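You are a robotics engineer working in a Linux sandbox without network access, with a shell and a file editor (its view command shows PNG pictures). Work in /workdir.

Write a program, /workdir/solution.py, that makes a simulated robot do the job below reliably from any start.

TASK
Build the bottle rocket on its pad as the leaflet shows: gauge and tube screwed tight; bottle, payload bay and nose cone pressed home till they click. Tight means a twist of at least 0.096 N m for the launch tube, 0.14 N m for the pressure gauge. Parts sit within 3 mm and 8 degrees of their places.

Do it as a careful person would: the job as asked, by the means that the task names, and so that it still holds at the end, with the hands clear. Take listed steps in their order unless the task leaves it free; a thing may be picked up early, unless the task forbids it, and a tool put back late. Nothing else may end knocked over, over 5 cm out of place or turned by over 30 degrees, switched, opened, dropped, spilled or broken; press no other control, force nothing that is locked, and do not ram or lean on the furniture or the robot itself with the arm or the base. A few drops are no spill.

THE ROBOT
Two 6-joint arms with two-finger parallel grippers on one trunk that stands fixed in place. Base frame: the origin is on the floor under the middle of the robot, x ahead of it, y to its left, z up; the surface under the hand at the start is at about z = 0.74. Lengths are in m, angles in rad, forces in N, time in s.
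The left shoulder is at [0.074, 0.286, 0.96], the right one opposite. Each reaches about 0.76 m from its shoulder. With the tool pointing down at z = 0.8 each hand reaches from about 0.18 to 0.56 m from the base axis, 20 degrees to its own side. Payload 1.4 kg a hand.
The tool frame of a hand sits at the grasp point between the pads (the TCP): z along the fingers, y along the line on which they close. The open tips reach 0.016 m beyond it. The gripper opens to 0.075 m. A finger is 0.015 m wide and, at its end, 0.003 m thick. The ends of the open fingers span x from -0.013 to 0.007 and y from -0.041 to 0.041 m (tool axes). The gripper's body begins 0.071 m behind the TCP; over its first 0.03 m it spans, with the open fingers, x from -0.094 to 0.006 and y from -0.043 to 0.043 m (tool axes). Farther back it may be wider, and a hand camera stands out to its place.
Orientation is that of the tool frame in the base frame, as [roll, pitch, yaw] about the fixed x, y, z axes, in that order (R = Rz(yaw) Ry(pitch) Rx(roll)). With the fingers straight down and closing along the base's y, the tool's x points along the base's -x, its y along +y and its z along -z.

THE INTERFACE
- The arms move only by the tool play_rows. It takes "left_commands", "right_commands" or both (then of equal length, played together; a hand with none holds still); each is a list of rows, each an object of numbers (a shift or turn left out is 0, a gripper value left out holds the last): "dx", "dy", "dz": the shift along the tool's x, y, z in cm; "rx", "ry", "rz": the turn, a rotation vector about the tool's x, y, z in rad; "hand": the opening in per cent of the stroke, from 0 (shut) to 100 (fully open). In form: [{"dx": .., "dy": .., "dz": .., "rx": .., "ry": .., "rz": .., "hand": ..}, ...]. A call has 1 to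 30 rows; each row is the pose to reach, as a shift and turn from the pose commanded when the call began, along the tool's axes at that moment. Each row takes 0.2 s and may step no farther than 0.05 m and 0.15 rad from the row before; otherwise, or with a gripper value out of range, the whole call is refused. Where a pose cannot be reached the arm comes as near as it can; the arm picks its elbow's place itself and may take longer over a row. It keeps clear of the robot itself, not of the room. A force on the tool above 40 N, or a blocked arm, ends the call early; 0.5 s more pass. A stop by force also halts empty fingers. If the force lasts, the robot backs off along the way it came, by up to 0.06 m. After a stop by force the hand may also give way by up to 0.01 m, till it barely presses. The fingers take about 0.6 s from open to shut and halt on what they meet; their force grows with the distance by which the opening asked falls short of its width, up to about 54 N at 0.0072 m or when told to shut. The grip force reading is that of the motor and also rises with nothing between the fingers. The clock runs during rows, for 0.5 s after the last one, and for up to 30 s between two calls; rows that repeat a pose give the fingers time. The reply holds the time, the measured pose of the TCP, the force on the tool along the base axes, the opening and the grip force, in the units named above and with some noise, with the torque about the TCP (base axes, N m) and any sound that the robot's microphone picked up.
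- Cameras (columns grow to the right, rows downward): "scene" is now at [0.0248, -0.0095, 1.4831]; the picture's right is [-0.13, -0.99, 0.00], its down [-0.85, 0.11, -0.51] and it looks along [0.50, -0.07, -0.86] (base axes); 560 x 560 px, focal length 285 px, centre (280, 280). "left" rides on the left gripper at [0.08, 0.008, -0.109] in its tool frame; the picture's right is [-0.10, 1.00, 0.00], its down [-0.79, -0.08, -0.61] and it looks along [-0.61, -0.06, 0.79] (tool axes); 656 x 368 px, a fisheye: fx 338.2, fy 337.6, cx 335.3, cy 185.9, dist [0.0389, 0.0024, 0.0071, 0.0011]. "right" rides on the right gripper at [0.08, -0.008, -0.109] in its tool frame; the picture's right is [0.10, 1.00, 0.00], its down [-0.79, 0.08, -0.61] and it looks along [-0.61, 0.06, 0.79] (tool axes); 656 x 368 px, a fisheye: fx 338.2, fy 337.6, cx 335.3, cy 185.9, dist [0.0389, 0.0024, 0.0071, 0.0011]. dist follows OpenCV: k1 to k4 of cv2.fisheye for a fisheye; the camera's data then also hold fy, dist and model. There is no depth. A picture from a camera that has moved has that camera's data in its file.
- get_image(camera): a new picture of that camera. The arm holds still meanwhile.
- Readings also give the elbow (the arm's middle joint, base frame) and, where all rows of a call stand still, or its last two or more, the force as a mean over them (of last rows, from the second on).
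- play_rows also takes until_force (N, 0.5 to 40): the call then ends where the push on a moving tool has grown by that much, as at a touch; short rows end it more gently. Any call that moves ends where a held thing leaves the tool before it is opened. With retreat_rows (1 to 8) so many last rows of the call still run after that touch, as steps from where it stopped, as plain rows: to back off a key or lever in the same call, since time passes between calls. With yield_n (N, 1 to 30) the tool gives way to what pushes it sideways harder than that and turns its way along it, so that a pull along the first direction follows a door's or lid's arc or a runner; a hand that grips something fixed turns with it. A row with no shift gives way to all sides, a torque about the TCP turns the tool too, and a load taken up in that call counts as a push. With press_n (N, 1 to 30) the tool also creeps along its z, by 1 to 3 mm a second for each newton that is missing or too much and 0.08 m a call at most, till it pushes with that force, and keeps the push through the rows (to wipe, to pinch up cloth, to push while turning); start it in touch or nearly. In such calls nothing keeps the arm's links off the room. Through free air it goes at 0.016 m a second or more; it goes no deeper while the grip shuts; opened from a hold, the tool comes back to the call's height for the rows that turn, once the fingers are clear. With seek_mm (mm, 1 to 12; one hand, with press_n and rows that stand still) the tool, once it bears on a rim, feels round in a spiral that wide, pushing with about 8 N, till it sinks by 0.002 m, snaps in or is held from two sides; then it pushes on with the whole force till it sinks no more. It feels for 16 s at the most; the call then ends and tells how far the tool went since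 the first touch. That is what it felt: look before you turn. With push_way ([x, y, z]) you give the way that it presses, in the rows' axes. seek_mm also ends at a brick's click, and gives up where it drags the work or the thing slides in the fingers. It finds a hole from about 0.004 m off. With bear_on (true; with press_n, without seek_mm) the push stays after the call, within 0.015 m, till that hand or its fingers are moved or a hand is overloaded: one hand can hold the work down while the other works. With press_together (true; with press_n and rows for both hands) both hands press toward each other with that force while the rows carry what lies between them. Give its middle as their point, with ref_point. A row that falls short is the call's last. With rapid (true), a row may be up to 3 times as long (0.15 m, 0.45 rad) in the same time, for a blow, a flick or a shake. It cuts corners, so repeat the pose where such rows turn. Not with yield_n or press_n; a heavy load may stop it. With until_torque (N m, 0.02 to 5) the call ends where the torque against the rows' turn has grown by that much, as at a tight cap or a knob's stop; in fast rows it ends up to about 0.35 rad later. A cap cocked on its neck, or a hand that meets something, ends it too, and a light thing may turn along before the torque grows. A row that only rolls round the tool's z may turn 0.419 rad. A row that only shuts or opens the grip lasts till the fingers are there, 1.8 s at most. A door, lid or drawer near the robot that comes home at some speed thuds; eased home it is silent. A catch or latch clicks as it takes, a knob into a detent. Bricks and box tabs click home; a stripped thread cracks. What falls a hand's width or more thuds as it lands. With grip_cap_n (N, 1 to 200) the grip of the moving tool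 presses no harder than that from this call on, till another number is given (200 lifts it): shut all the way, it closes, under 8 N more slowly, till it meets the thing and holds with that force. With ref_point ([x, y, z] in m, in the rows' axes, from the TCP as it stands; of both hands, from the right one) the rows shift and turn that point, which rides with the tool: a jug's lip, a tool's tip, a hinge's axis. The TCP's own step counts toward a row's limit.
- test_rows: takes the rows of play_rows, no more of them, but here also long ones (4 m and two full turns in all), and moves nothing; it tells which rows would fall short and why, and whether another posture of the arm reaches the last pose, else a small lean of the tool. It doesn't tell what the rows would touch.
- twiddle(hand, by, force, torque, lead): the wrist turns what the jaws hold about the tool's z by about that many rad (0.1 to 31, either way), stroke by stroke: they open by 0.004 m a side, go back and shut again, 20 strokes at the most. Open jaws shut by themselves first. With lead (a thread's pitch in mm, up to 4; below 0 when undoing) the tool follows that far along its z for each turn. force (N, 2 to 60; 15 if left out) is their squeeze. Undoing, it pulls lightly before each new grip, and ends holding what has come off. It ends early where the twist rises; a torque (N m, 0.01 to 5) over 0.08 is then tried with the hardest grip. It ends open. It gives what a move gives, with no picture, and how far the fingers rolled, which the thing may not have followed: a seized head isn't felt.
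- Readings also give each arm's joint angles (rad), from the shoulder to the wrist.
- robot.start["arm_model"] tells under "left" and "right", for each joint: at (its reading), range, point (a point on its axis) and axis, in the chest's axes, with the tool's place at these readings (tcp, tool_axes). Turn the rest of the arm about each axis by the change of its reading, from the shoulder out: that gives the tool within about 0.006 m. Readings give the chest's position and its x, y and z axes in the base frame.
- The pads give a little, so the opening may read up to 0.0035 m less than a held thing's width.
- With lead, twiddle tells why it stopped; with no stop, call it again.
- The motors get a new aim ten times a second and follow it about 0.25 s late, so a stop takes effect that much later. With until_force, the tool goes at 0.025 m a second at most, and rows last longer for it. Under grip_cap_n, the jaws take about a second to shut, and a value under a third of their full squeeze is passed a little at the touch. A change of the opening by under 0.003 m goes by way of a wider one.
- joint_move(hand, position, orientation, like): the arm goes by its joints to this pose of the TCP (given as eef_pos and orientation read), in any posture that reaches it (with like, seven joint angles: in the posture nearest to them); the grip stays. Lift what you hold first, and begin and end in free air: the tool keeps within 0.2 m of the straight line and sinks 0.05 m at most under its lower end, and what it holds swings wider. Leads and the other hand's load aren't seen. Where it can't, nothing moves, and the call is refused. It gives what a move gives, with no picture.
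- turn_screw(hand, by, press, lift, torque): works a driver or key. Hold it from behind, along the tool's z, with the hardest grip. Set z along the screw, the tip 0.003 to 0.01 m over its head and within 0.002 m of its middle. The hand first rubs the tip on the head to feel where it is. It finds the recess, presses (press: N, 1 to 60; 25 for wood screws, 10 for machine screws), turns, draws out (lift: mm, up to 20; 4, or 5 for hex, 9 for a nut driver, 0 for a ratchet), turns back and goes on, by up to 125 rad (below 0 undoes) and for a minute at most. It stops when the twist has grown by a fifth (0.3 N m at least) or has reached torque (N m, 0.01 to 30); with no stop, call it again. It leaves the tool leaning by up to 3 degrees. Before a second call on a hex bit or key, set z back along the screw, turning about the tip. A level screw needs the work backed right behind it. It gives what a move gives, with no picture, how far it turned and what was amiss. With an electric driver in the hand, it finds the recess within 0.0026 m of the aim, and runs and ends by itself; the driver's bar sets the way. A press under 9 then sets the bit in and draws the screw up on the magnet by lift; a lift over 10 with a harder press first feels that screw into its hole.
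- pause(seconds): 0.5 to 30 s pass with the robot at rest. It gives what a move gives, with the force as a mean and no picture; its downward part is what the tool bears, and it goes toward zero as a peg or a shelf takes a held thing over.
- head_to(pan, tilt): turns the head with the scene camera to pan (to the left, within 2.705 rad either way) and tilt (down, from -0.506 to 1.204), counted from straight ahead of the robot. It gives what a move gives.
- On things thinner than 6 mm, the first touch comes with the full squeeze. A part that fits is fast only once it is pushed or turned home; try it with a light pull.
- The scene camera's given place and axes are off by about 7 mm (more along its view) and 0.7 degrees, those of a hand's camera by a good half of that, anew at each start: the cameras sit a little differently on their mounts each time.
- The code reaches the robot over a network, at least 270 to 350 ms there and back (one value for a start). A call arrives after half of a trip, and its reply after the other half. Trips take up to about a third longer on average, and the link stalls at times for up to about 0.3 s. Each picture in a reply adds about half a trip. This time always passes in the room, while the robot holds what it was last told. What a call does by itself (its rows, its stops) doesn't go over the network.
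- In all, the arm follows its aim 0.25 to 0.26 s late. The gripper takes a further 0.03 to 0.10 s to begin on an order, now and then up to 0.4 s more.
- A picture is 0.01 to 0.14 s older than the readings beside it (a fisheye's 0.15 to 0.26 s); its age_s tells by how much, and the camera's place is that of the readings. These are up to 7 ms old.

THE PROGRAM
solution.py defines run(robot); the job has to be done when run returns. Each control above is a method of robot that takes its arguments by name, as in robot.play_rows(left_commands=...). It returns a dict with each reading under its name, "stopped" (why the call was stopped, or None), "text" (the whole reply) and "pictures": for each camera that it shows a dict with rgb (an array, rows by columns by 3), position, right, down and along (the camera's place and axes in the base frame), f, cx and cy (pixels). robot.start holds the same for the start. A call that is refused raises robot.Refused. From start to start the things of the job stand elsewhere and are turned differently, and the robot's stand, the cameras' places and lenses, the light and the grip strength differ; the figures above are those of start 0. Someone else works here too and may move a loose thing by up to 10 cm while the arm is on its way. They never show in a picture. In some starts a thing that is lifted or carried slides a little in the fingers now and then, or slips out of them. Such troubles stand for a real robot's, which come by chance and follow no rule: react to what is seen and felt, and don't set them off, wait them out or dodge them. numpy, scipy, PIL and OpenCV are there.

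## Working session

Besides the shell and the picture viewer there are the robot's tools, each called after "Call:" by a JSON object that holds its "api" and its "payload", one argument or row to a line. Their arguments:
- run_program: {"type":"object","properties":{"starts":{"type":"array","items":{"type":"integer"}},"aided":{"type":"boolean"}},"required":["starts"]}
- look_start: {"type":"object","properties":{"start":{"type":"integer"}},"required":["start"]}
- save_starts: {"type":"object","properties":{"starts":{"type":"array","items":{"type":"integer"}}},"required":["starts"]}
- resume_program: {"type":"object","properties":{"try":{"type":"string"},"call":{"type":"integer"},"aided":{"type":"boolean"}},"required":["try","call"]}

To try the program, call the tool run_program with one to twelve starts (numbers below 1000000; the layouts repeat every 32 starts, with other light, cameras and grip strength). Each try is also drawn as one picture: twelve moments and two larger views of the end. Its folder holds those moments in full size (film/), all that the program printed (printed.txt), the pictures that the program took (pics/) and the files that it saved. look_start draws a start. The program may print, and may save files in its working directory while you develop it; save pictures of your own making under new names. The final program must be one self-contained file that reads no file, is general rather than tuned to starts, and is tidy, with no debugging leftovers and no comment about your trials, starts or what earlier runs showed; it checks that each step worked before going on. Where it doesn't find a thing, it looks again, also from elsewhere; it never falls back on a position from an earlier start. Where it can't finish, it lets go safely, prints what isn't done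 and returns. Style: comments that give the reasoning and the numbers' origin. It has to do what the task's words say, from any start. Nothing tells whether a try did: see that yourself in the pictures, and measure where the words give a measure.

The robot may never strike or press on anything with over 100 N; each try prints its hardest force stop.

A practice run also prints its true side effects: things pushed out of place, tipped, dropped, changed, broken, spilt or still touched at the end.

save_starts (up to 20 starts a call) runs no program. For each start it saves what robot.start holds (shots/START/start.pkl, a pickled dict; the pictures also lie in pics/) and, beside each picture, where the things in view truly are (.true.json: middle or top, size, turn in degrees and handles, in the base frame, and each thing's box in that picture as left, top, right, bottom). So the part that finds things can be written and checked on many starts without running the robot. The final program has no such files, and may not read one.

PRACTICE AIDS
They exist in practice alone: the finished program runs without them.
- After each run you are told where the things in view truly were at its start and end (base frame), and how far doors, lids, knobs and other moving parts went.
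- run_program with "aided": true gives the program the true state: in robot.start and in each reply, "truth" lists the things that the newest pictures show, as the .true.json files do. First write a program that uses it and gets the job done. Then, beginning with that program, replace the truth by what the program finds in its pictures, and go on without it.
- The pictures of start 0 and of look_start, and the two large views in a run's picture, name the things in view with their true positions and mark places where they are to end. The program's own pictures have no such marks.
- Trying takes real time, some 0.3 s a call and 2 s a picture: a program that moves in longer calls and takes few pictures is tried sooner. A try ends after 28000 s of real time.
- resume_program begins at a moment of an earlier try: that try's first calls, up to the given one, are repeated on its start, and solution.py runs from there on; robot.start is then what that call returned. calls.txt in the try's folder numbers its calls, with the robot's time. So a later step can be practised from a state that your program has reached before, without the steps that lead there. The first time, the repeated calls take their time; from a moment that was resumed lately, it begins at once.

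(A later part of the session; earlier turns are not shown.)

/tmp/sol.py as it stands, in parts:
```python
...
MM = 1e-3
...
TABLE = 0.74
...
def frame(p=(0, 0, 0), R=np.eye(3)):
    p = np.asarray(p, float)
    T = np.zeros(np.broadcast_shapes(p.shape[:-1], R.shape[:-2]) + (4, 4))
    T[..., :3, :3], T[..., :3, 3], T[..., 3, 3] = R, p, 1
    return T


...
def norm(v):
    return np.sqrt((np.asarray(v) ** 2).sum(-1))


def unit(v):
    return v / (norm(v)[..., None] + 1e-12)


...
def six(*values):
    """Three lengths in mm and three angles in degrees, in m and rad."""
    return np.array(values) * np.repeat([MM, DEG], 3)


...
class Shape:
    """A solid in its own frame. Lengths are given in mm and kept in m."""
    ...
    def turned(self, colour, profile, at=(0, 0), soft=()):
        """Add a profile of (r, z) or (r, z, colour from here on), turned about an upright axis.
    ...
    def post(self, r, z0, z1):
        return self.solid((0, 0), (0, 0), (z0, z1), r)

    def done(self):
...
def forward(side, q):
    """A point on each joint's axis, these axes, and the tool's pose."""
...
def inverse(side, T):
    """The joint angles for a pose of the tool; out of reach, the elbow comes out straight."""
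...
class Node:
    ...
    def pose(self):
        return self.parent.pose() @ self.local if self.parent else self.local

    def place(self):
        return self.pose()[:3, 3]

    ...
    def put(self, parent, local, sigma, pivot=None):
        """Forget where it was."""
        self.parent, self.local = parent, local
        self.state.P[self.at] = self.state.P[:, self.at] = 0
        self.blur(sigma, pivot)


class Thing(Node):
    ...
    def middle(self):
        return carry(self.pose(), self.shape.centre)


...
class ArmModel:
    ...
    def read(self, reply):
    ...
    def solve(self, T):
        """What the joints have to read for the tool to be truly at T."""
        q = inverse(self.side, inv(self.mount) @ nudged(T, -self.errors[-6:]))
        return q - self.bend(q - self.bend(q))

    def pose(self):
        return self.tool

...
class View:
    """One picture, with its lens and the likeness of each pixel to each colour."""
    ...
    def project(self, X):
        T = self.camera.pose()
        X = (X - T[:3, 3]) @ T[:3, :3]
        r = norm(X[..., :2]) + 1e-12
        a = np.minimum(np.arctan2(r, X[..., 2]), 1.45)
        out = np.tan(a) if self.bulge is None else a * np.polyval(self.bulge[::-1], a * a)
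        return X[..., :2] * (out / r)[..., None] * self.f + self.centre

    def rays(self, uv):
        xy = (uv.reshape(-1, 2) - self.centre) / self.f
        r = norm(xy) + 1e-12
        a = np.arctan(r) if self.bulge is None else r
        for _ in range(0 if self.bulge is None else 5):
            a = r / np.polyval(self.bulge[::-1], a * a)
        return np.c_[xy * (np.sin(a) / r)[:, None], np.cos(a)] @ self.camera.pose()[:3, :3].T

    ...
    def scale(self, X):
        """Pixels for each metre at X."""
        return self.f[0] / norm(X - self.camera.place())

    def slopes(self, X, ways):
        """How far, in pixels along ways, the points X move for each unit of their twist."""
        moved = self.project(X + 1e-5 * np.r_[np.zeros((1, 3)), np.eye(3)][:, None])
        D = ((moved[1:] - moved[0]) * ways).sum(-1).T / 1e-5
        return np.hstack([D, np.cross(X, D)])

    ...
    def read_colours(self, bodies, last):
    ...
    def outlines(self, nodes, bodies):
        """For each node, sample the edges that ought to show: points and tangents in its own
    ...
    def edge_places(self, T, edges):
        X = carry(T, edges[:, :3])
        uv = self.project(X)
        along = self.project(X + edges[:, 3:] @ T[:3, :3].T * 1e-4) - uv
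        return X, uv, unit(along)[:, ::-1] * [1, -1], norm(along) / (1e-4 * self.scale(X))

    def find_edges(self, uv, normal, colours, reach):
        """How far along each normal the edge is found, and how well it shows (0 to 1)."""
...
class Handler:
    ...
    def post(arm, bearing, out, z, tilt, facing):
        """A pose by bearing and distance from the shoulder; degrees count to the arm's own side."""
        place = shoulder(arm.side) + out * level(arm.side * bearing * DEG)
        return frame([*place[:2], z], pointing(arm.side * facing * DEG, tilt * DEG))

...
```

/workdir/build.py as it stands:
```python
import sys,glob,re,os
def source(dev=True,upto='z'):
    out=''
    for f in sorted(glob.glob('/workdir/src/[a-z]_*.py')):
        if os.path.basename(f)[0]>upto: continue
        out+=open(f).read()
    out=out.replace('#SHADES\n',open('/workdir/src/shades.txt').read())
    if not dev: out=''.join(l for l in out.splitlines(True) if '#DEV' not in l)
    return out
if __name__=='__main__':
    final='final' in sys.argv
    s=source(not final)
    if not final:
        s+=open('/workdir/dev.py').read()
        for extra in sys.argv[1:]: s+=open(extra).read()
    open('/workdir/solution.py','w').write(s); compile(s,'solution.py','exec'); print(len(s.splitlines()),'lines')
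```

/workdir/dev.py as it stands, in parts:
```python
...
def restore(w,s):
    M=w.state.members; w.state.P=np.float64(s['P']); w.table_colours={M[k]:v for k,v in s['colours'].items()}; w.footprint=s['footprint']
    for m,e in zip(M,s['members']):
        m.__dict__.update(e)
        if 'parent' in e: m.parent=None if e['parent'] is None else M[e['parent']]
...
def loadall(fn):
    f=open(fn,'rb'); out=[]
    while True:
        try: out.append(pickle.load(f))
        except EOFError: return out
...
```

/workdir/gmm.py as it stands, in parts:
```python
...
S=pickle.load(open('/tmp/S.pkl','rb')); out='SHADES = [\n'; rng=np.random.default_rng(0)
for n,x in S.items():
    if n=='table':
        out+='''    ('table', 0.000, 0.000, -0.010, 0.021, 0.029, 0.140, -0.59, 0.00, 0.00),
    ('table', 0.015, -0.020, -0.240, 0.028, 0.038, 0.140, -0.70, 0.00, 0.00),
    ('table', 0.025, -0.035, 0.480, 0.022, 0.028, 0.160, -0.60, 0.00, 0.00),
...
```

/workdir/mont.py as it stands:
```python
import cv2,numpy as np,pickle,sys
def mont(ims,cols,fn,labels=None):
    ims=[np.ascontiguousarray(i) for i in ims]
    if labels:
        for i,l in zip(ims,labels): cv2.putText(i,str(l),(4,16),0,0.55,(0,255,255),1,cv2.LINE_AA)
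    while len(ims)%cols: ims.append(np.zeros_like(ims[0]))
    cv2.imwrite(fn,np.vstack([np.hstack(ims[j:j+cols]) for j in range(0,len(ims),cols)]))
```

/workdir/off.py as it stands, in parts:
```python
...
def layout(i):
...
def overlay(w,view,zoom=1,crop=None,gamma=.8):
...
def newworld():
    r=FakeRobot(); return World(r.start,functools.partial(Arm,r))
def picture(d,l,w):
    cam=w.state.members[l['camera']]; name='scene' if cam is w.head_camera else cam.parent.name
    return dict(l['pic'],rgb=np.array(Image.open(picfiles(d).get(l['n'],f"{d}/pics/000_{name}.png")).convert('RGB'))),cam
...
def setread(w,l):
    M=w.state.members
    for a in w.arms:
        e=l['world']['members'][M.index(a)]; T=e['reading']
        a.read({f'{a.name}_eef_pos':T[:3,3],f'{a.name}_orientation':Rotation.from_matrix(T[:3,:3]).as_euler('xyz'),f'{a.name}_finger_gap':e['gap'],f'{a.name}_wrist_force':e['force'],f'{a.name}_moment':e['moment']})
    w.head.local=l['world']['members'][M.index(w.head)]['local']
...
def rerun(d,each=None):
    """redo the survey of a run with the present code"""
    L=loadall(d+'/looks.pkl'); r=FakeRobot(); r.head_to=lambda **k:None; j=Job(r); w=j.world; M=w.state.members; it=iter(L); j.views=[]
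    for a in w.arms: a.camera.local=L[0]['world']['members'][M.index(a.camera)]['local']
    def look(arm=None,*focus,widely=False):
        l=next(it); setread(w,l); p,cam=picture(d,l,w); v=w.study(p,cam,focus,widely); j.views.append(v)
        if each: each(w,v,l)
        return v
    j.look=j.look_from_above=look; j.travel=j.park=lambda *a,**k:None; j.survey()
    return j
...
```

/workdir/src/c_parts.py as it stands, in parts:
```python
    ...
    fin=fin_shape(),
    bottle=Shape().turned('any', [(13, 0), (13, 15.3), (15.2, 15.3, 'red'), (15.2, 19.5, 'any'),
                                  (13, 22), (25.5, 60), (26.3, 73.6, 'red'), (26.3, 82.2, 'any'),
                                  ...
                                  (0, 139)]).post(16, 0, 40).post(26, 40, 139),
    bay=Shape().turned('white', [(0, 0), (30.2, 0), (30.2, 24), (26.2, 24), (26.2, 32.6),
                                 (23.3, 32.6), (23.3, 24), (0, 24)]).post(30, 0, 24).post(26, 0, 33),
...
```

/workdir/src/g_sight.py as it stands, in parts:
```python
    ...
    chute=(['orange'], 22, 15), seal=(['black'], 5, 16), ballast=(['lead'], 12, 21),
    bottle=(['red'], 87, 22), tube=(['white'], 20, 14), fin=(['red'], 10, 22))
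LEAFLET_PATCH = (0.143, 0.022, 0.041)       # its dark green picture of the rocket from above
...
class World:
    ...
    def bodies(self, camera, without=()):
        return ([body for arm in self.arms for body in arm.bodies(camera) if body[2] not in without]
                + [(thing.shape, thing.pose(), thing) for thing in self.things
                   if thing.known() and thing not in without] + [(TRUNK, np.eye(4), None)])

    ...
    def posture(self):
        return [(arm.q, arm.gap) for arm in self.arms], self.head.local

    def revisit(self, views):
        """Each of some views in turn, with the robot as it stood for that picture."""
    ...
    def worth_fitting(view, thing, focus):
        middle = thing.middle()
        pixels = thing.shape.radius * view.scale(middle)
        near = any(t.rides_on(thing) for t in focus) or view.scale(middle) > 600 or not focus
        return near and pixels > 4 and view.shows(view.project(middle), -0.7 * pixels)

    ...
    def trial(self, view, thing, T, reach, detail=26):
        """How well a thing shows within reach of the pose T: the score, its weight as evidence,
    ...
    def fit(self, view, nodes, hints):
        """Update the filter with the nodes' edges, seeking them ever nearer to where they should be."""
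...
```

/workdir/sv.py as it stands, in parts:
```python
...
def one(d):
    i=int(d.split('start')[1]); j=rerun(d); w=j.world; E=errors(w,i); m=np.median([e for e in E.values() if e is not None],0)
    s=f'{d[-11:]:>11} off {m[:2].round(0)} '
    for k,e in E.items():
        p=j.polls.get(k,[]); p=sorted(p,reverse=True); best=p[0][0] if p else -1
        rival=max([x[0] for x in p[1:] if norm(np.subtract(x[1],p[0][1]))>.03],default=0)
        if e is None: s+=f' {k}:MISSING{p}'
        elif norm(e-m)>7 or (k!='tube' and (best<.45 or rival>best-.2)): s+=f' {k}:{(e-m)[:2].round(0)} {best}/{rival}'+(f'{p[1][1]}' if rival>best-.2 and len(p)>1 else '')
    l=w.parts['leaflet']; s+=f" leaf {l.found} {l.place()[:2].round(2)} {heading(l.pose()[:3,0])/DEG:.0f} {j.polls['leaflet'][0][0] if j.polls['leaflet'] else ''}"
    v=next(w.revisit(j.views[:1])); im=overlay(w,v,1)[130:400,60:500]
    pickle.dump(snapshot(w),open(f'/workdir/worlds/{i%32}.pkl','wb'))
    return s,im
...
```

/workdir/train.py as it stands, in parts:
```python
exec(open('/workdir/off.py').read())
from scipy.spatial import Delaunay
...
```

View /workdir/v/a.png

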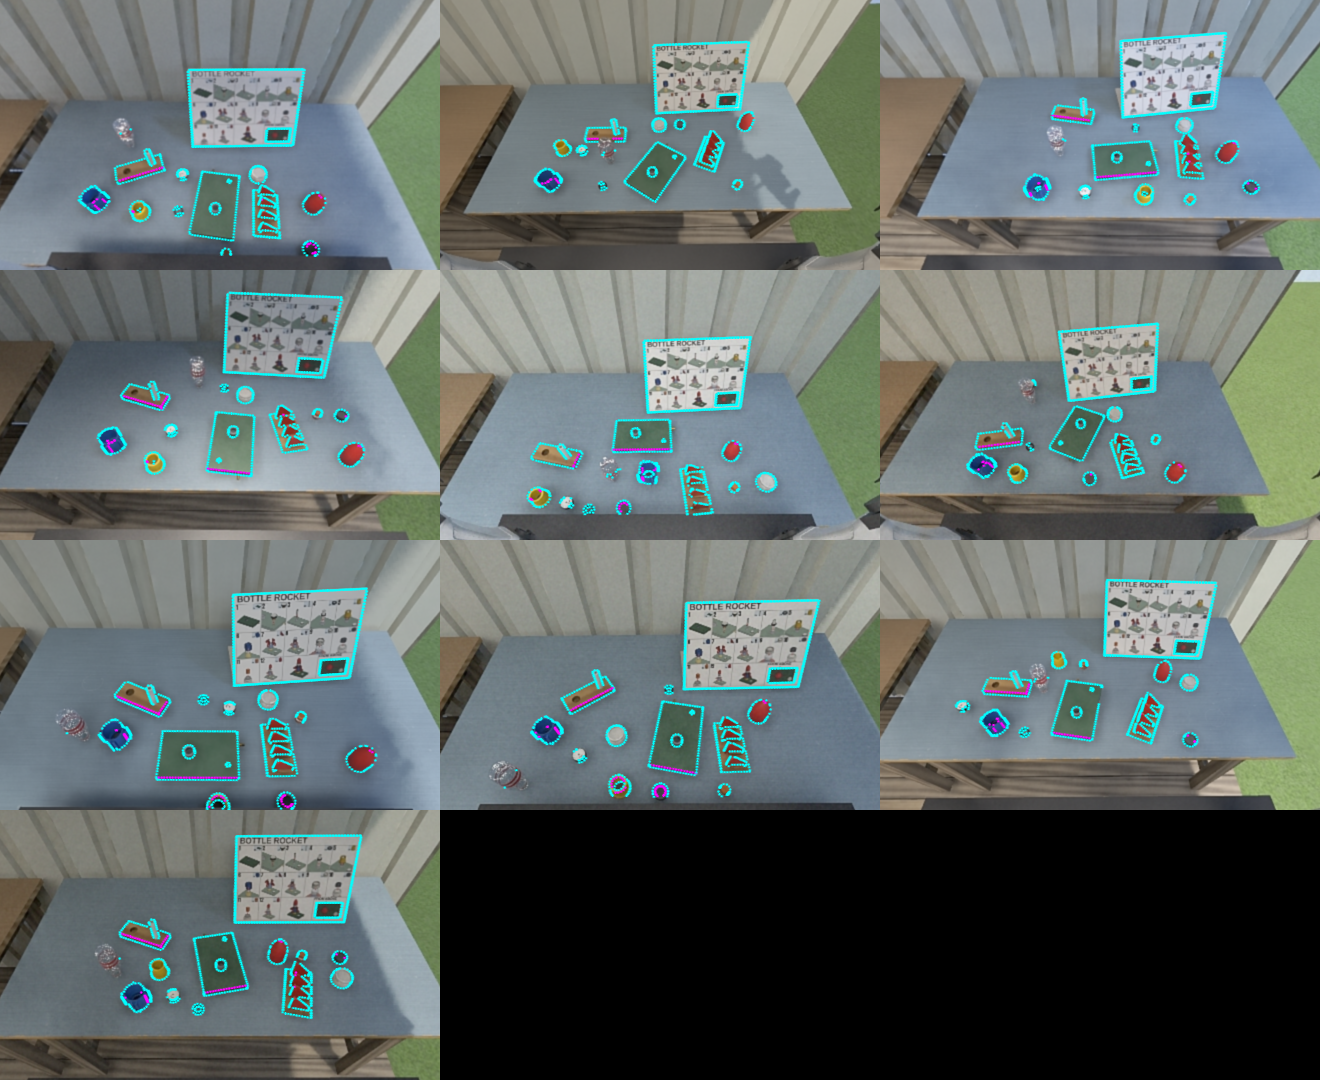

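```bash
cd /workdir && export OMP_NUM_THREADS=1 OPENBLAS_NUM_THREADS=1 && cat > t.py <<'E'
exec(open('/workdir/off.py').read())
def load(d):
    i=int(d.split('start')[1]); w=newworld(); restore(w,pickle.load(open(f'worlds/{i%32}.pkl','rb'))); V=[]
    for l in loadall(d+'/looks.pkl')[:13]:
        setread(w,l); p,cam=picture(d,l,w); v=View(p,cam,w.posture()); v.read_colours(w.bodies(cam),w.table_colours.get(cam)); V.append(v)
    return i,w,V
ims=[]
for d in sorted(glob.glob('runs/024*')):
    i,w,V=load(d); b=w.parts['bottle']; L=layout(i)
    K=[k for k in L if k not in('bottle','tube')]; A=np.array([L[k][:2,3] for k in K]); B=np.array([w.parts[k].place()[:2] for k in K]); wt=1/(.1+norm(A-L['bottle'][:2,3]))
    M=np.linalg.lstsq(np.c_[A,np.ones(len(A))]*wt[:,None],B*wt[:,None],rcond=None)[0]; T=frame([*np.r_[L['bottle'][:2,3],1]@M,TABLE]); b.put(None,T,six(.7,.7,8,0,0,0))
    for r in range(2):
      for v in w.revisit(V[1:]):
        s,wt,_,h=w.trial(v,b,b.pose(),.01)
        if s>.2: w.fit(v,[b],{b:h})
    print(i,((b.place()-T[:3,3])*1e3).round(1))
    v=max(w.revisit(V[1:]),key=lambda v:w.trial(v,b,b.pose(),.003)[1]*v.scale(b.middle())*(1+(v.rays(v.project(b.middle()))[0,2])))
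    for v in w.revisit([v]):
        uv=v.project(b.middle()).astype(int); im=overlay(w,v,4); im=np.pad(im,((400,400),(400,400),(0,0)))[uv[1]*4+400-200:uv[1]*4+400+200,uv[0]*4+400-150:uv[0]*4+400+150]; ims.append(im)
cv2.imwrite('v/a.png',np.vstack([np.hstack(ims[:5]),np.hstack(ims[5:])]))
E
python3 t.py
```

```text
1 [-0.  -0.   4.1]
11 [0.  0.  3.6]
14 [0.1 0.  3.5]
17 [0.1 0.1 3.3]
22 [ 0.1 -0.   4.5]
23 [0.1 0.  3. ]
24 [0.  0.  3.9]
28 [0.  0.1 3.6]
5 [0.1 0.  2.7]
9 [-0.  -0.   6.9]
```

View /workdir/v/a.png

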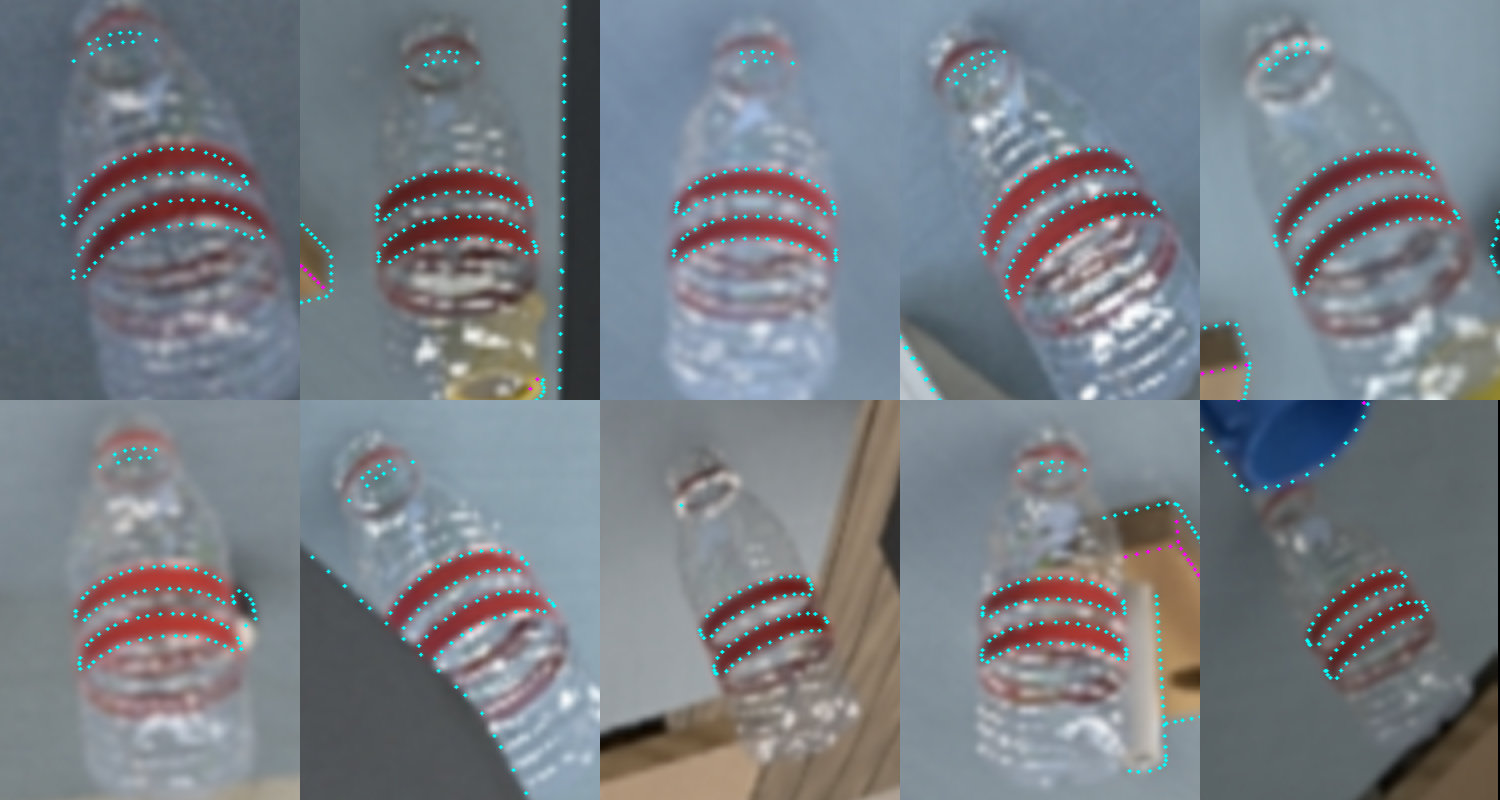

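```bash
cd /workdir && export OMP_NUM_THREADS=1 OPENBLAS_NUM_THREADS=1 && cat >> off.py <<'E'
def load(d):
    i=int(d.split('start')[1]); w=newworld(); restore(w,pickle.load(open(f'/workdir/worlds/{i%32}.pkl','rb'))); V=[]
    for l in loadall(d+'/looks.pkl')[:13]:
        setread(w,l); p,cam=picture(d,l,w); v=View(p,cam,w.posture()); v.read_colours(w.bodies(cam),w.table_colours.get(cam)); V.append(v)
    return i,w,V
E
cat > t.py <<'E'
exec(open('/workdir/off.py').read())
def shape(p):
    a,b,c,d,r,e,f,rn=p
    return Shape().turned('any', [(13, 0), (13, e), (rn, e, 'red'), (rn, f, 'any'),(13, 22), (25, 60), (r, a, 'red'), (r, b, 'any'),(r, c, 'red'), (r, d, 'any'), (25, 132), (18, 139),(0, 139)]).post(16, 0, 40).done()
D=[]
for d in sorted(glob.glob('runs/024*')):
    i,w,V=load(d); b=w.parts['bottle']; L=layout(i)
    K=[k for k in L if k not in('bottle','tube')]; A=np.array([L[k][:2,3] for k in K]); B=np.array([w.parts[k].place()[:2] for k in K]); wt=1/(.1+norm(A-L['bottle'][:2,3]))
    M=np.linalg.lstsq(np.c_[A,np.ones(len(A))]*wt[:,None],B*wt[:,None],rcond=None)[0]; b.local=frame([*np.r_[L['bottle'][:2,3],1]@M,TABLE])
    b.shape=shape([77.3,85.9,95.3,103.4,26.3,12.5,16.5,15.2])
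    D.append((w,[v for v in w.revisit(V[1:]) if w.trial(v,b,b.pose(),.005)[0]>.3 and v.scale(b.middle())>800]))
p=np.array([77.3,85.9,95.3,103.4,26.3,12.5,16.5,15.2])
for it in range(4):
    R=[];Y=[];W=[];G=[]; g=0
    for w,V in D:
        b=w.parts['bottle']; b.shape=shape(p)
        for v in w.revisit(V):
            e,c,s=v.outlines([b],w.bodies(v.camera))[b]
            if len(e)<10: continue
            X,uv,n,_=v.edge_places(b.pose(),e); m,q=v.find_edges(uv,n,c,3); S=v.slopes(X,n)[:,:3]*MM; rad=unit(e[:,:3]*[1,1,0])
            row=np.zeros((len(e),8+2*80))
            for k in (0,1,2,3,5,6):
                sel=abs(e[:,2]/MM-p[k])<.01; row[sel,k]=S[sel,2]; row[sel,4 if k<4 else 7]=(S*rad).sum(1)[sel]
            row[:,8+2*g:10+2*g]=n; g+=1
            R.append(row);Y.append(m);W.append(q/(1+m**2))
    R=np.vstack(R);Y=np.hstack(Y);W=np.hstack(W)
    x=np.linalg.solve(R.T*W@R+np.diag([.01]*8+[20]*160),R.T@(W*Y)); p+=x[:8]; print(p,g,np.sqrt((W*Y**2).sum()/W.sum()))
E
python3 t.py
```

```text
[ 78.17  86.97  94.91 103.71  26.08  11.54  16.42  14.18] 20 0.7562237622097518
[ 78.3   87.17  94.83 103.79  26.01   9.99  15.4   13.04] 20 0.5885875748437116
[ 78.32  87.28  94.83 103.84  26.01   9.62  15.3   12.87] 20 0.5849079516125192
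[ 78.35  87.31  94.84 103.88  26.03   9.53  15.26  12.78] 20 0.5844771983627536
```

```bash
cd /workdir && export OMP_NUM_THREADS=1 OPENBLAS_NUM_THREADS=1 && python3 - <<'E'
s=open('src/c_parts.py').read()
a=s.index("    bottle=Shape()"); b=s.index("    bay=Shape()")
s=s[:a]+'''    bottle=Shape().turned('any', [(13, 0), (13, 9.6, 'red'), (13, 15.3, 'any'), (15, 18), (13, 22),
                                  (25, 60), (26, 78.3, 'red'), (26, 87.3, 'any'), (26, 94.8, 'red'),
                                  (26, 103.8, 'any'), (25.5, 132), (18, 139), (0, 139)])
    .post(16, 0, 40).post(26, 40, 139),
'''+s[b:]
open('src/c_parts.py','w').write(s)
s=open('src/g_sight.py').read().replace("bottle=(['red'], 87, 22)","bottle=(['red'], 91, 22)").replace("        return near and pixels > 4","        return thing.kind != 'leaflet' and near and pixels > 4"); open('src/g_sight.py','w').write(s)
E
cat > t.py <<'E'
exec(open('/workdir/off.py').read())
D=[];Tq=[]
for d in sorted(glob.glob('runs/02[34]*')):
    for m in loadall(d+'/moves.pkl'):
        if m['stopped']: continue
        side=1 if m['arm']=='left' else -1; p,a,T=forward(side,m['q']); J=np.hstack([np.cross(a,T[:3,3]-p),a])
        D.append(m['q']-inverse(side,m['cmd'])); Tq.append(J@np.r_[m['force'],m['moment']])
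D=np.array(D);Tq=np.array(Tq)
for k in range(6):
    c=np.polyfit(Tq[:,k],D[:,k],1); print(k,1/c[0],c[1]*1e3,np.corrcoef(Tq[:,k],D[:,k])[0,1],D[:,k].std()*1e3,Tq[:,k].std(),Tq[:,k].mean())
E
python3 t.py; grep -n "def " lib1.py | head -40; ls runs/021*/ runs/019*/ | head -30
```

```text
0 287.7106383562056 0.31878246916871017 0.1703835804560828 4.548437112609645 0.22296970301146232 -0.004383297297297313
1 -188.0247437735701 0.16714606130096002 -0.35724789552050856 7.307648238805037 0.49086528458263823 0.0795869007378709
2 328.0159408723025 0.145224752188709 0.40293297772833186 9.496223435297477 1.2551010354168257 0.0636605765304411
3 -614.263465987211 0.18265426604417978 -0.2315880708889922 6.169307276662581 0.8776215380071326 0.0572977626050457
4 -452.9315419264002 0.10097919263735552 -0.08328849241580373 3.4498929836730805 0.1301437121840796 0.002970784787054841
5 121.29604730116304 0.3927622455480767 0.16971338325795923 5.301107145978699 0.1091262728082898 0.002595327090501566
5:def rpy(o): return Rot.from_euler('xyz', o).as_matrix()
7:def Rz(a): c,s=math.cos(a),math.sin(a); return np.array([[c,-s,0],[s,c,0],[0,0,1.]])
8:def Ry(a): c,s=math.cos(a),math.sin(a); return np.array([[c,0,s],[0,1.,0],[-s,0,c]])
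9:def Rx(a): c,s=math.cos(a),math.sin(a); return np.array([[1.,0,0],[0,c,-s],[0,s,c]])
10:def rv(R): return Rot.from_matrix(R).as_rotvec()
11:def rm(w): return Rot.from_rotvec(w).as_matrix()
15:def toq(side,j):
19:def fk(side,q,full=False):
28:def ik(side,p,R):
40:def margin(side,p,R):
44:def pose(yaw,tilt=0,roll=0): return Rz(yaw)@Ry(-tilt)@DOWN@Rz(roll)
runs/019_start4/:
calls.txt
film
film.png
log.pkl
pics
printed.txt
solution.py

runs/021_start4/:
calls.txt
film
film.png
log.pkl
pics
printed.txt
solution.py
```

```bash
cd /workdir && export OMP_NUM_THREADS=1 OPENBLAS_NUM_THREADS=1 && sed -n 45,120p lib1.py | cut -c1-220; for r in 019 020 021 022; do echo == $r; grep -v "^ *$" runs/${r}_*/printed.txt | grep -i -B7 -A3 "snap" | cut -c1-200 | head -40; done
```

```text
== 019
over p [405.5  93.5 983.6] yaw -30.8 z [ 19.2 -11.5] F [0.3, -0.9, -0.1] M [0.03, 0.0, 0.0] gap 0.0489 21.8 | 
lag 4.9 p [405.2  92.5 938.6] yaw -30.6 z [ 19.7 -11.8] F [-0.1, 0.3, 0.4] M [-0.03, 0.03, -0.02] gap 0.0489 21.0 | 
lag 4.7 p [404.8  92.8 928.5] yaw -30.6 z [ 19.8 -12. ] F [-0.4, 0.2, 0.8] M [0.0, 0.0, 0.0] gap 0.0489 21.4 | 
lag 3.9 p [405.3  93.3 917.7] yaw -30.6 z [ 19.7 -11.8] F [-0.1, 0.1, 0.4] M [-0.02, 0.03, 0.0] gap 0.0489 20.8 | 
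     [('rocket bottle', [0.408, 0.092, 0.874], 45.0, 1, [0.804, 0.944])]
lag 4.0 p [405.   92.7 912.8] yaw -30.6 z [ 19.8 -11.9] F [0.1, 0.0, 0.5] M [-0.01, 0.02, -0.01] gap 0.0489 21.2 | 
lag 3.2 p [405.1  92.9 907. ] yaw -30.6 z [ 19.8 -11.9] F [0.7, 0.2, 2.0] M [0.03, 0.03, -0.03] gap 0.0489 21.8 | 
lag 5.1 p [405.2  92.6 903.9] yaw -30.6 z [ 19.8 -11.9] F [1.2, 0.3, 1.1] M [0.04, 0.02, 0.0] gap 0.0489 20.7 | heard: snap
lag 9.6 p [406.6  91.8 903.4] yaw -30.6 z [ 20.1 -12.1] F [0.0, 0.0, 4.5] M [0.02, 0.11, -0.04] gap 0.0489 21.3 | 
lag 14.1 p [407.4  91.2 902.9] yaw -30.7 z [ 20.3 -12.2] F [0.3, -0.2, 8.4] M [0.02, 0.14, 0.0] gap 0.0489 21.0 | 
lag 18.9 p [408.   90.9 902.7] yaw -30.7 z [ 20.9 -12.5] F [-1.1, 1.0, 9.1] M [0.05, 0.15, 0.0] gap 0.0489 20.6 | 
== 020
     [('rocket bottle', [0.409, 0.092, 0.86], 47.0, 0, [0.79, 0.929])]
     [('payload bay', [0.578, -0.201, 0.756], -76.0, 0, [0.74, 0.773])]
tilt 0.55
shut p [ 574.8 -201.1  758.2] yaw 10.8 z [29.4  5.6] F [-0.1, -0.4, 0.1] M [0.01, -0.02, -0.02] gap 0.0587 20.3 | 
     [('payload bay', [0.411, 0.092, 0.953], -38.0, 0, [0.937, 0.97])]
     [('payload bay', [0.41, 0.092, 0.952], -38.0, 0, [0.935, 0.969])]
over p [405.3  89.6 954.4] yaw 48.2 z [19.9 22.4] F [1.9, 1.5, 0.5] M [0.0, 0.02, 0.01] gap 0.0587 21.2 | 
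lag 2.8 p [404.7  89.4 926.9] yaw 48.2 z [20.  22.5] F [1.6, 0.6, 0.8] M [0.01, 0.0, 0.02] gap 0.0587 20.5 | heard: snap
     [('payload bay', [0.409, 0.092, 0.924], -38.0, 0, [0.908, 0.941])]
     [('payload bay', [0.409, 0.092, 0.924], -38.0, 0, [0.907, 0.94])]
     [('ballast weight', [0.247, -0.224, 0.749], -4.0, 0, [0.74, 0.758])]
== 021
     [('rolled parachute', [0.408, 0.095, 0.951], -59.0, 0, [0.934, 0.968])]
     [('nose cone', [0.355, -0.403, 0.786], 166.0, 0, [0.74, 0.833])]
tilt 0.55
shut p [ 356.4 -403.   775.3] yaw -19.0 z [ 28.5 -10. ] F [-3.8, 1.5, 0.6] M [-0.01, 0.01, 0.06] gap 0.0587 21.5 | 
     [('nose cone', [0.413, 0.093, 1.027], -126.0, 1, [0.98, 1.073])]
     [('nose cone', [0.409, 0.093, 1.036], -126.0, 0, [0.989, 1.082])]
over p [ 404.2   91.8 1026. ] yaw 48.4 z [19.8 22.5] F [0.9, -0.2, 0.5] M [0.01, 0.0, 0.02] gap 0.0587 22.0 | 
lag 7.6 p [404.2  93.5 977.6] yaw 48.4 z [20.3 23. ] F [1.2, 2.5, 4.1] M [-0.07, 0.09, 0.02] gap 0.0587 21.2 | heard: snap
     [('nose cone', [0.408, 0.094, 0.987], -126.0, 0, [0.94, 1.033])]
     [('nose cone', [0.405, 0.069, 0.975], -124.0, 33, [0.913, 1.036])]
[('launch pad', [0.74, 0.782]), ('release collar', [0.762, 0.808]), ('fin can', [0.8, 0.863]), ('rocket fin', [0.812, 0.876]), ('rocket fin', [0.746, 0.81]), ('rocket fin', [0.746, 0.81]), ('rocket fi
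== 022
```

```bash
cd /workdir && ls old; grep -l "until_torque" runs/0*/solution.py | tr '\n' ' '; for r in 012 013 014; do echo == $r; grep -v "^ *$" runs/${r}_*/printed.txt | grep -v "^     \[" | cut -c1-150 | tail -32; done
```

```text
src0
runs/010_start4/solution.py runs/011_start4/solution.py runs/012_start4/solution.py runs/013_start4/solution.py == 012
[0.408  0.0912 0.74  ]
tilt 0.2
shut p [546.  272.8 825.8] yaw -3.0 z [11.4 -0.4] F [-1.1, -0.1, -0.4] M [0.0, -0.03, -0.01] gap 0.0183 26.9 | 
over p [406.9  91.4 871.9] yaw -31.0 z [ 9.9 -5.6] F [0.5, -0.7, -0.3] M [-0.02, -0.01, -0.04] gap 0.0183 26.8 | 
low p [408.7  91.6 853.6] yaw -31.0 z [10.7 -5.8] F [-0.8, 0.1, -0.2] M [0.05, 0.01, 0.03] gap 0.0183 26.7 | stopped in row 4 (left hand): the force o
Traceback (most recent call last):
  File "solution.py", line 264, in run
    T=top([S[0],S[1],c[2]+0.035],L.bear(c)); L.spin(T,S,a,1.8); a=1.8; L.settle(spun(T,S,a),n=1); L.grip(0,grip_cap_n=25); T[2,3]-=0.005
                                             ~~~~~~^^^^^^^^^^^
  File "solution.py", line 209, in spin
    s.path([shifted(spun(T,c,a0+(a1-a0)*i/n),[0,0,dz*i/n]) for i in range(k+1,min(k+20,n)+1)],**kw)
    ~~~~~~^^^^^^^^^^^^^^^^^^^^^^^^^^^^^^^^^^^^^^^^^^^^^^^^^^^^^^^^^^^^^^^^^^^^^^^^^^^^^^^^^^^^^^^^^
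  File "solution.py", line 204, in path
    s.r=s.robot.play_rows(**{s.name+'_commands':rows},**kw); s.cmd=W
        ~~~~~~~~~~~~~~~~~^^^^^^^^^^^^^^^^^^^^^^^^^^^^^^^^^^
Refused: row 1 steps farther than a row can; nothing moved
== 013
a=-1.79 p [409.2  92.4 853.1] yaw -133.3 z [0.1 0.1] F [2.0, -1.3, 1.9] M [0.05, 0.02, 0.03] gap 0.0186 21.8 | 
a=-1.79 p [409.4  92.6 853.2] yaw -133.2 z [ 0.  -0.1] F [1.5, -1.4, 2.0] M [-0.02, 0.08, 0.03] gap 0.0185 21.7 | 
a=-1.78 p [409.2  92.3 850. ] yaw -132.9 z [0.  0.3] F [-0.2, 0.3, -0.4] M [-0.25, -0.12, 0.06] gap 0.0185 22.7 | 
a=0.07 p [406.   93.3 849. ] yaw -26.7 z [-0.3  0. ] F [0.2, 1.1, 0.6] M [-0.02, 0.03, -0.1] gap 0.0186 20.6 | row 15 (left hand): the torque grew by 
a=0.97 p [407.   92.7 850.1] yaw 26.4 z [0.2 0.4] F [-0.5, 0.1, 0.8] M [0.1, 0.03, 0.16] gap 0.0182 57.4 | 
a=0.94 p [407.1  93.  850. ] yaw 25.1 z [0.3 0.2] F [-0.6, -0.4, 1.5] M [0.14, 0.05, 0.16] gap 0.0182 57.3 | 
a=0.91 p [406.9  92.7 850. ] yaw 23.1 z [0.3 0.1] F [-0.5, 0.2, 0.1] M [0.23, 0.01, 0.16] gap 0.0182 57.3 | 
a=0.88 p [406.9  92.7 849.9] yaw 21.6 z [0.3 0.2] F [-1.9, 0.6, 0.4] M [0.07, 0.0, 0.13] gap 0.0182 56.7 | 
a=0.85 p [406.8  92.3 849.9] yaw 20.8 z [-0.   0.2] F [-3.2, 0.3, 0.2] M [-0.07, -0.15, 0.34] gap 0.0182 57.0 | 
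a=0.82 p [407.   92.3 850. ] yaw 19.3 z [-0.1  0.1] F [-0.3, -0.5, 0.1] M [-0.02, -0.06, 0.37] gap 0.0181 57.3 | 
a=0.79 p [407.1  92.4 850. ] yaw 18.0 z [ 0. -0.] F [-0.4, -0.3, 0.2] M [0.12, 0.06, 0.32] gap 0.0181 56.9 | 
a=0.76 p [407.1  92.5 850. ] yaw 16.1 z [-0.1 -0.2] F [0.7, -0.2, 1.0] M [0.2, 0.16, 0.35] gap 0.0181 57.2 | 
a=0.73 p [407.   92.4 850. ] yaw 14.8 z [ 0.1 -0.2] F [0.3, 0.2, 1.0] M [0.16, 0.12, 0.4] gap 0.0181 56.7 | 
a=0.70 p [407.4  92.2 850.1] yaw 13.2 z [-0.2 -0.2] F [0.9, -0.5, 2.3] M [0.1, 0.04, 0.44] gap 0.0181 56.8 | 
a=0.67 p [407.4  92.3 850.1] yaw 12.1 z [-0.2 -0.2] F [-0.6, -1.2, 0.7] M [0.18, 0.14, 0.5] gap 0.0181 57.6 | 
== 014
shut p [559.8  -3.4 759.2] yaw -31.9 z [ 27.7 -16.4] F [-3.1, 1.0, 7.7] M [0.13, 0.04, 0.08] gap 0.0239 4.0 | stops so far: 1, the hardest at 40 N
over p [410.2  92.  886.3] yaw -31.0 z [ 26.7 -16. ] F [-1.2, 0.6, -0.2] M [-0.01, 0.01, 0.0] gap 0.0239 3.4 | stops so far: 1, the hardest at 40 N
low p [410.4  90.9 876.4] yaw -31.0 z [ 26.6 -16. ] F [0.0, 1.1, -0.1] M [-0.07, 0.01, -0.05] gap 0.0239 3.4 | stops so far: 1, the hardest at 40 N ro
low p [410.7  91.5 876. ] yaw -31.0 z [ 26.7 -16. ] F [-0.6, 0.7, 0.8] M [-0.01, 0.02, -0.02] gap 0.0239 3.6 | stops so far: 1, the hardest at 40 N ro
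tilt 0.4
shut p [ 279.  -129.8  779.1] yaw 37.8 z [17.5 13.8] F [-0.5, 0.5, 0.1] M [0.01, 0.02, 0.03] gap 0.0468 10.0 | stops so far: 1, the hardest at 40 N
over p [405.6  89.7 906.1] yaw 48.4 z [14.7 16.6] F [2.4, 1.9, 0.3] M [0.01, 0.04, 0.03] gap 0.0468 10.9 | stops so far: 1, the hardest at 40 N
low p [405.8  89.2 899.7] yaw 48.4 z [14.9 16.8] F [2.4, 2.7, 1.2] M [-0.05, 0.07, 0.01] gap 0.0468 9.7 | stops so far: 1, the hardest at 40 N row 2 (
low p [406.6  88.1 895.5] yaw 48.3 z [15.  16.6] F [-0.6, -0.6, 0.6] M [-0.04, 0.0, 0.02] gap 0.0468 9.6 | stops so far: 1, the hardest at 40 N row 1 
-0.5759586531581287 -0.40431140329743476
tilt 0.1
shut p [267.5 210.3 796.2] yaw -33.3 z [ 5.  -3.5] F [-1.2, -1.2, 0.1] M [-0.04, -0.02, -0.02] gap 0.0007 0.0 | stops so far: 1, the hardest at 40 N
Traceback (most recent call last):
  File "solution.py", line 273, in run
    G=fetch(L,'fin can',0.05,S,0.868,yaw=y,gyaw=gy,least=0.1,cap=15,deep=0.005); lower(L,'fin can',G,0.05,f=5); G[2,3]-=0.05; lower(L,'fin can',G,0.04
  File "solution.py", line 258, in fetch
    c=H.th(name)[0]; G[:3,3]+=np.r_[goal[:2]-c['centre'][:2],zover-c['foot_top_z'][0]]; H.settle(G); H.shot(name); H.th(name); H.say('over'); return G
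                                                                                        ~~~~~~~~^^^
  File "solution.py", line 220, in settle
    s.go(T,hold=1)
    ~~~~^^^^^^^^^^
  File "solution.py", line 217, in go
    assert margin(s.side,T[:3,3],T[:3,:3])>0.0,T
           ^^^^^^^^^^^^^^^^^^^^^^^^^^^^^^^^^^^
AssertionError: [[-0.6528  0.7547  0.0655  0.5637]
 [ 0.7509  0.6561 -0.0753 -0.0756]
 [-0.0998  0.     -0.995   1.051 ]
 [ 0.      0.      0.      1.    ]]
```

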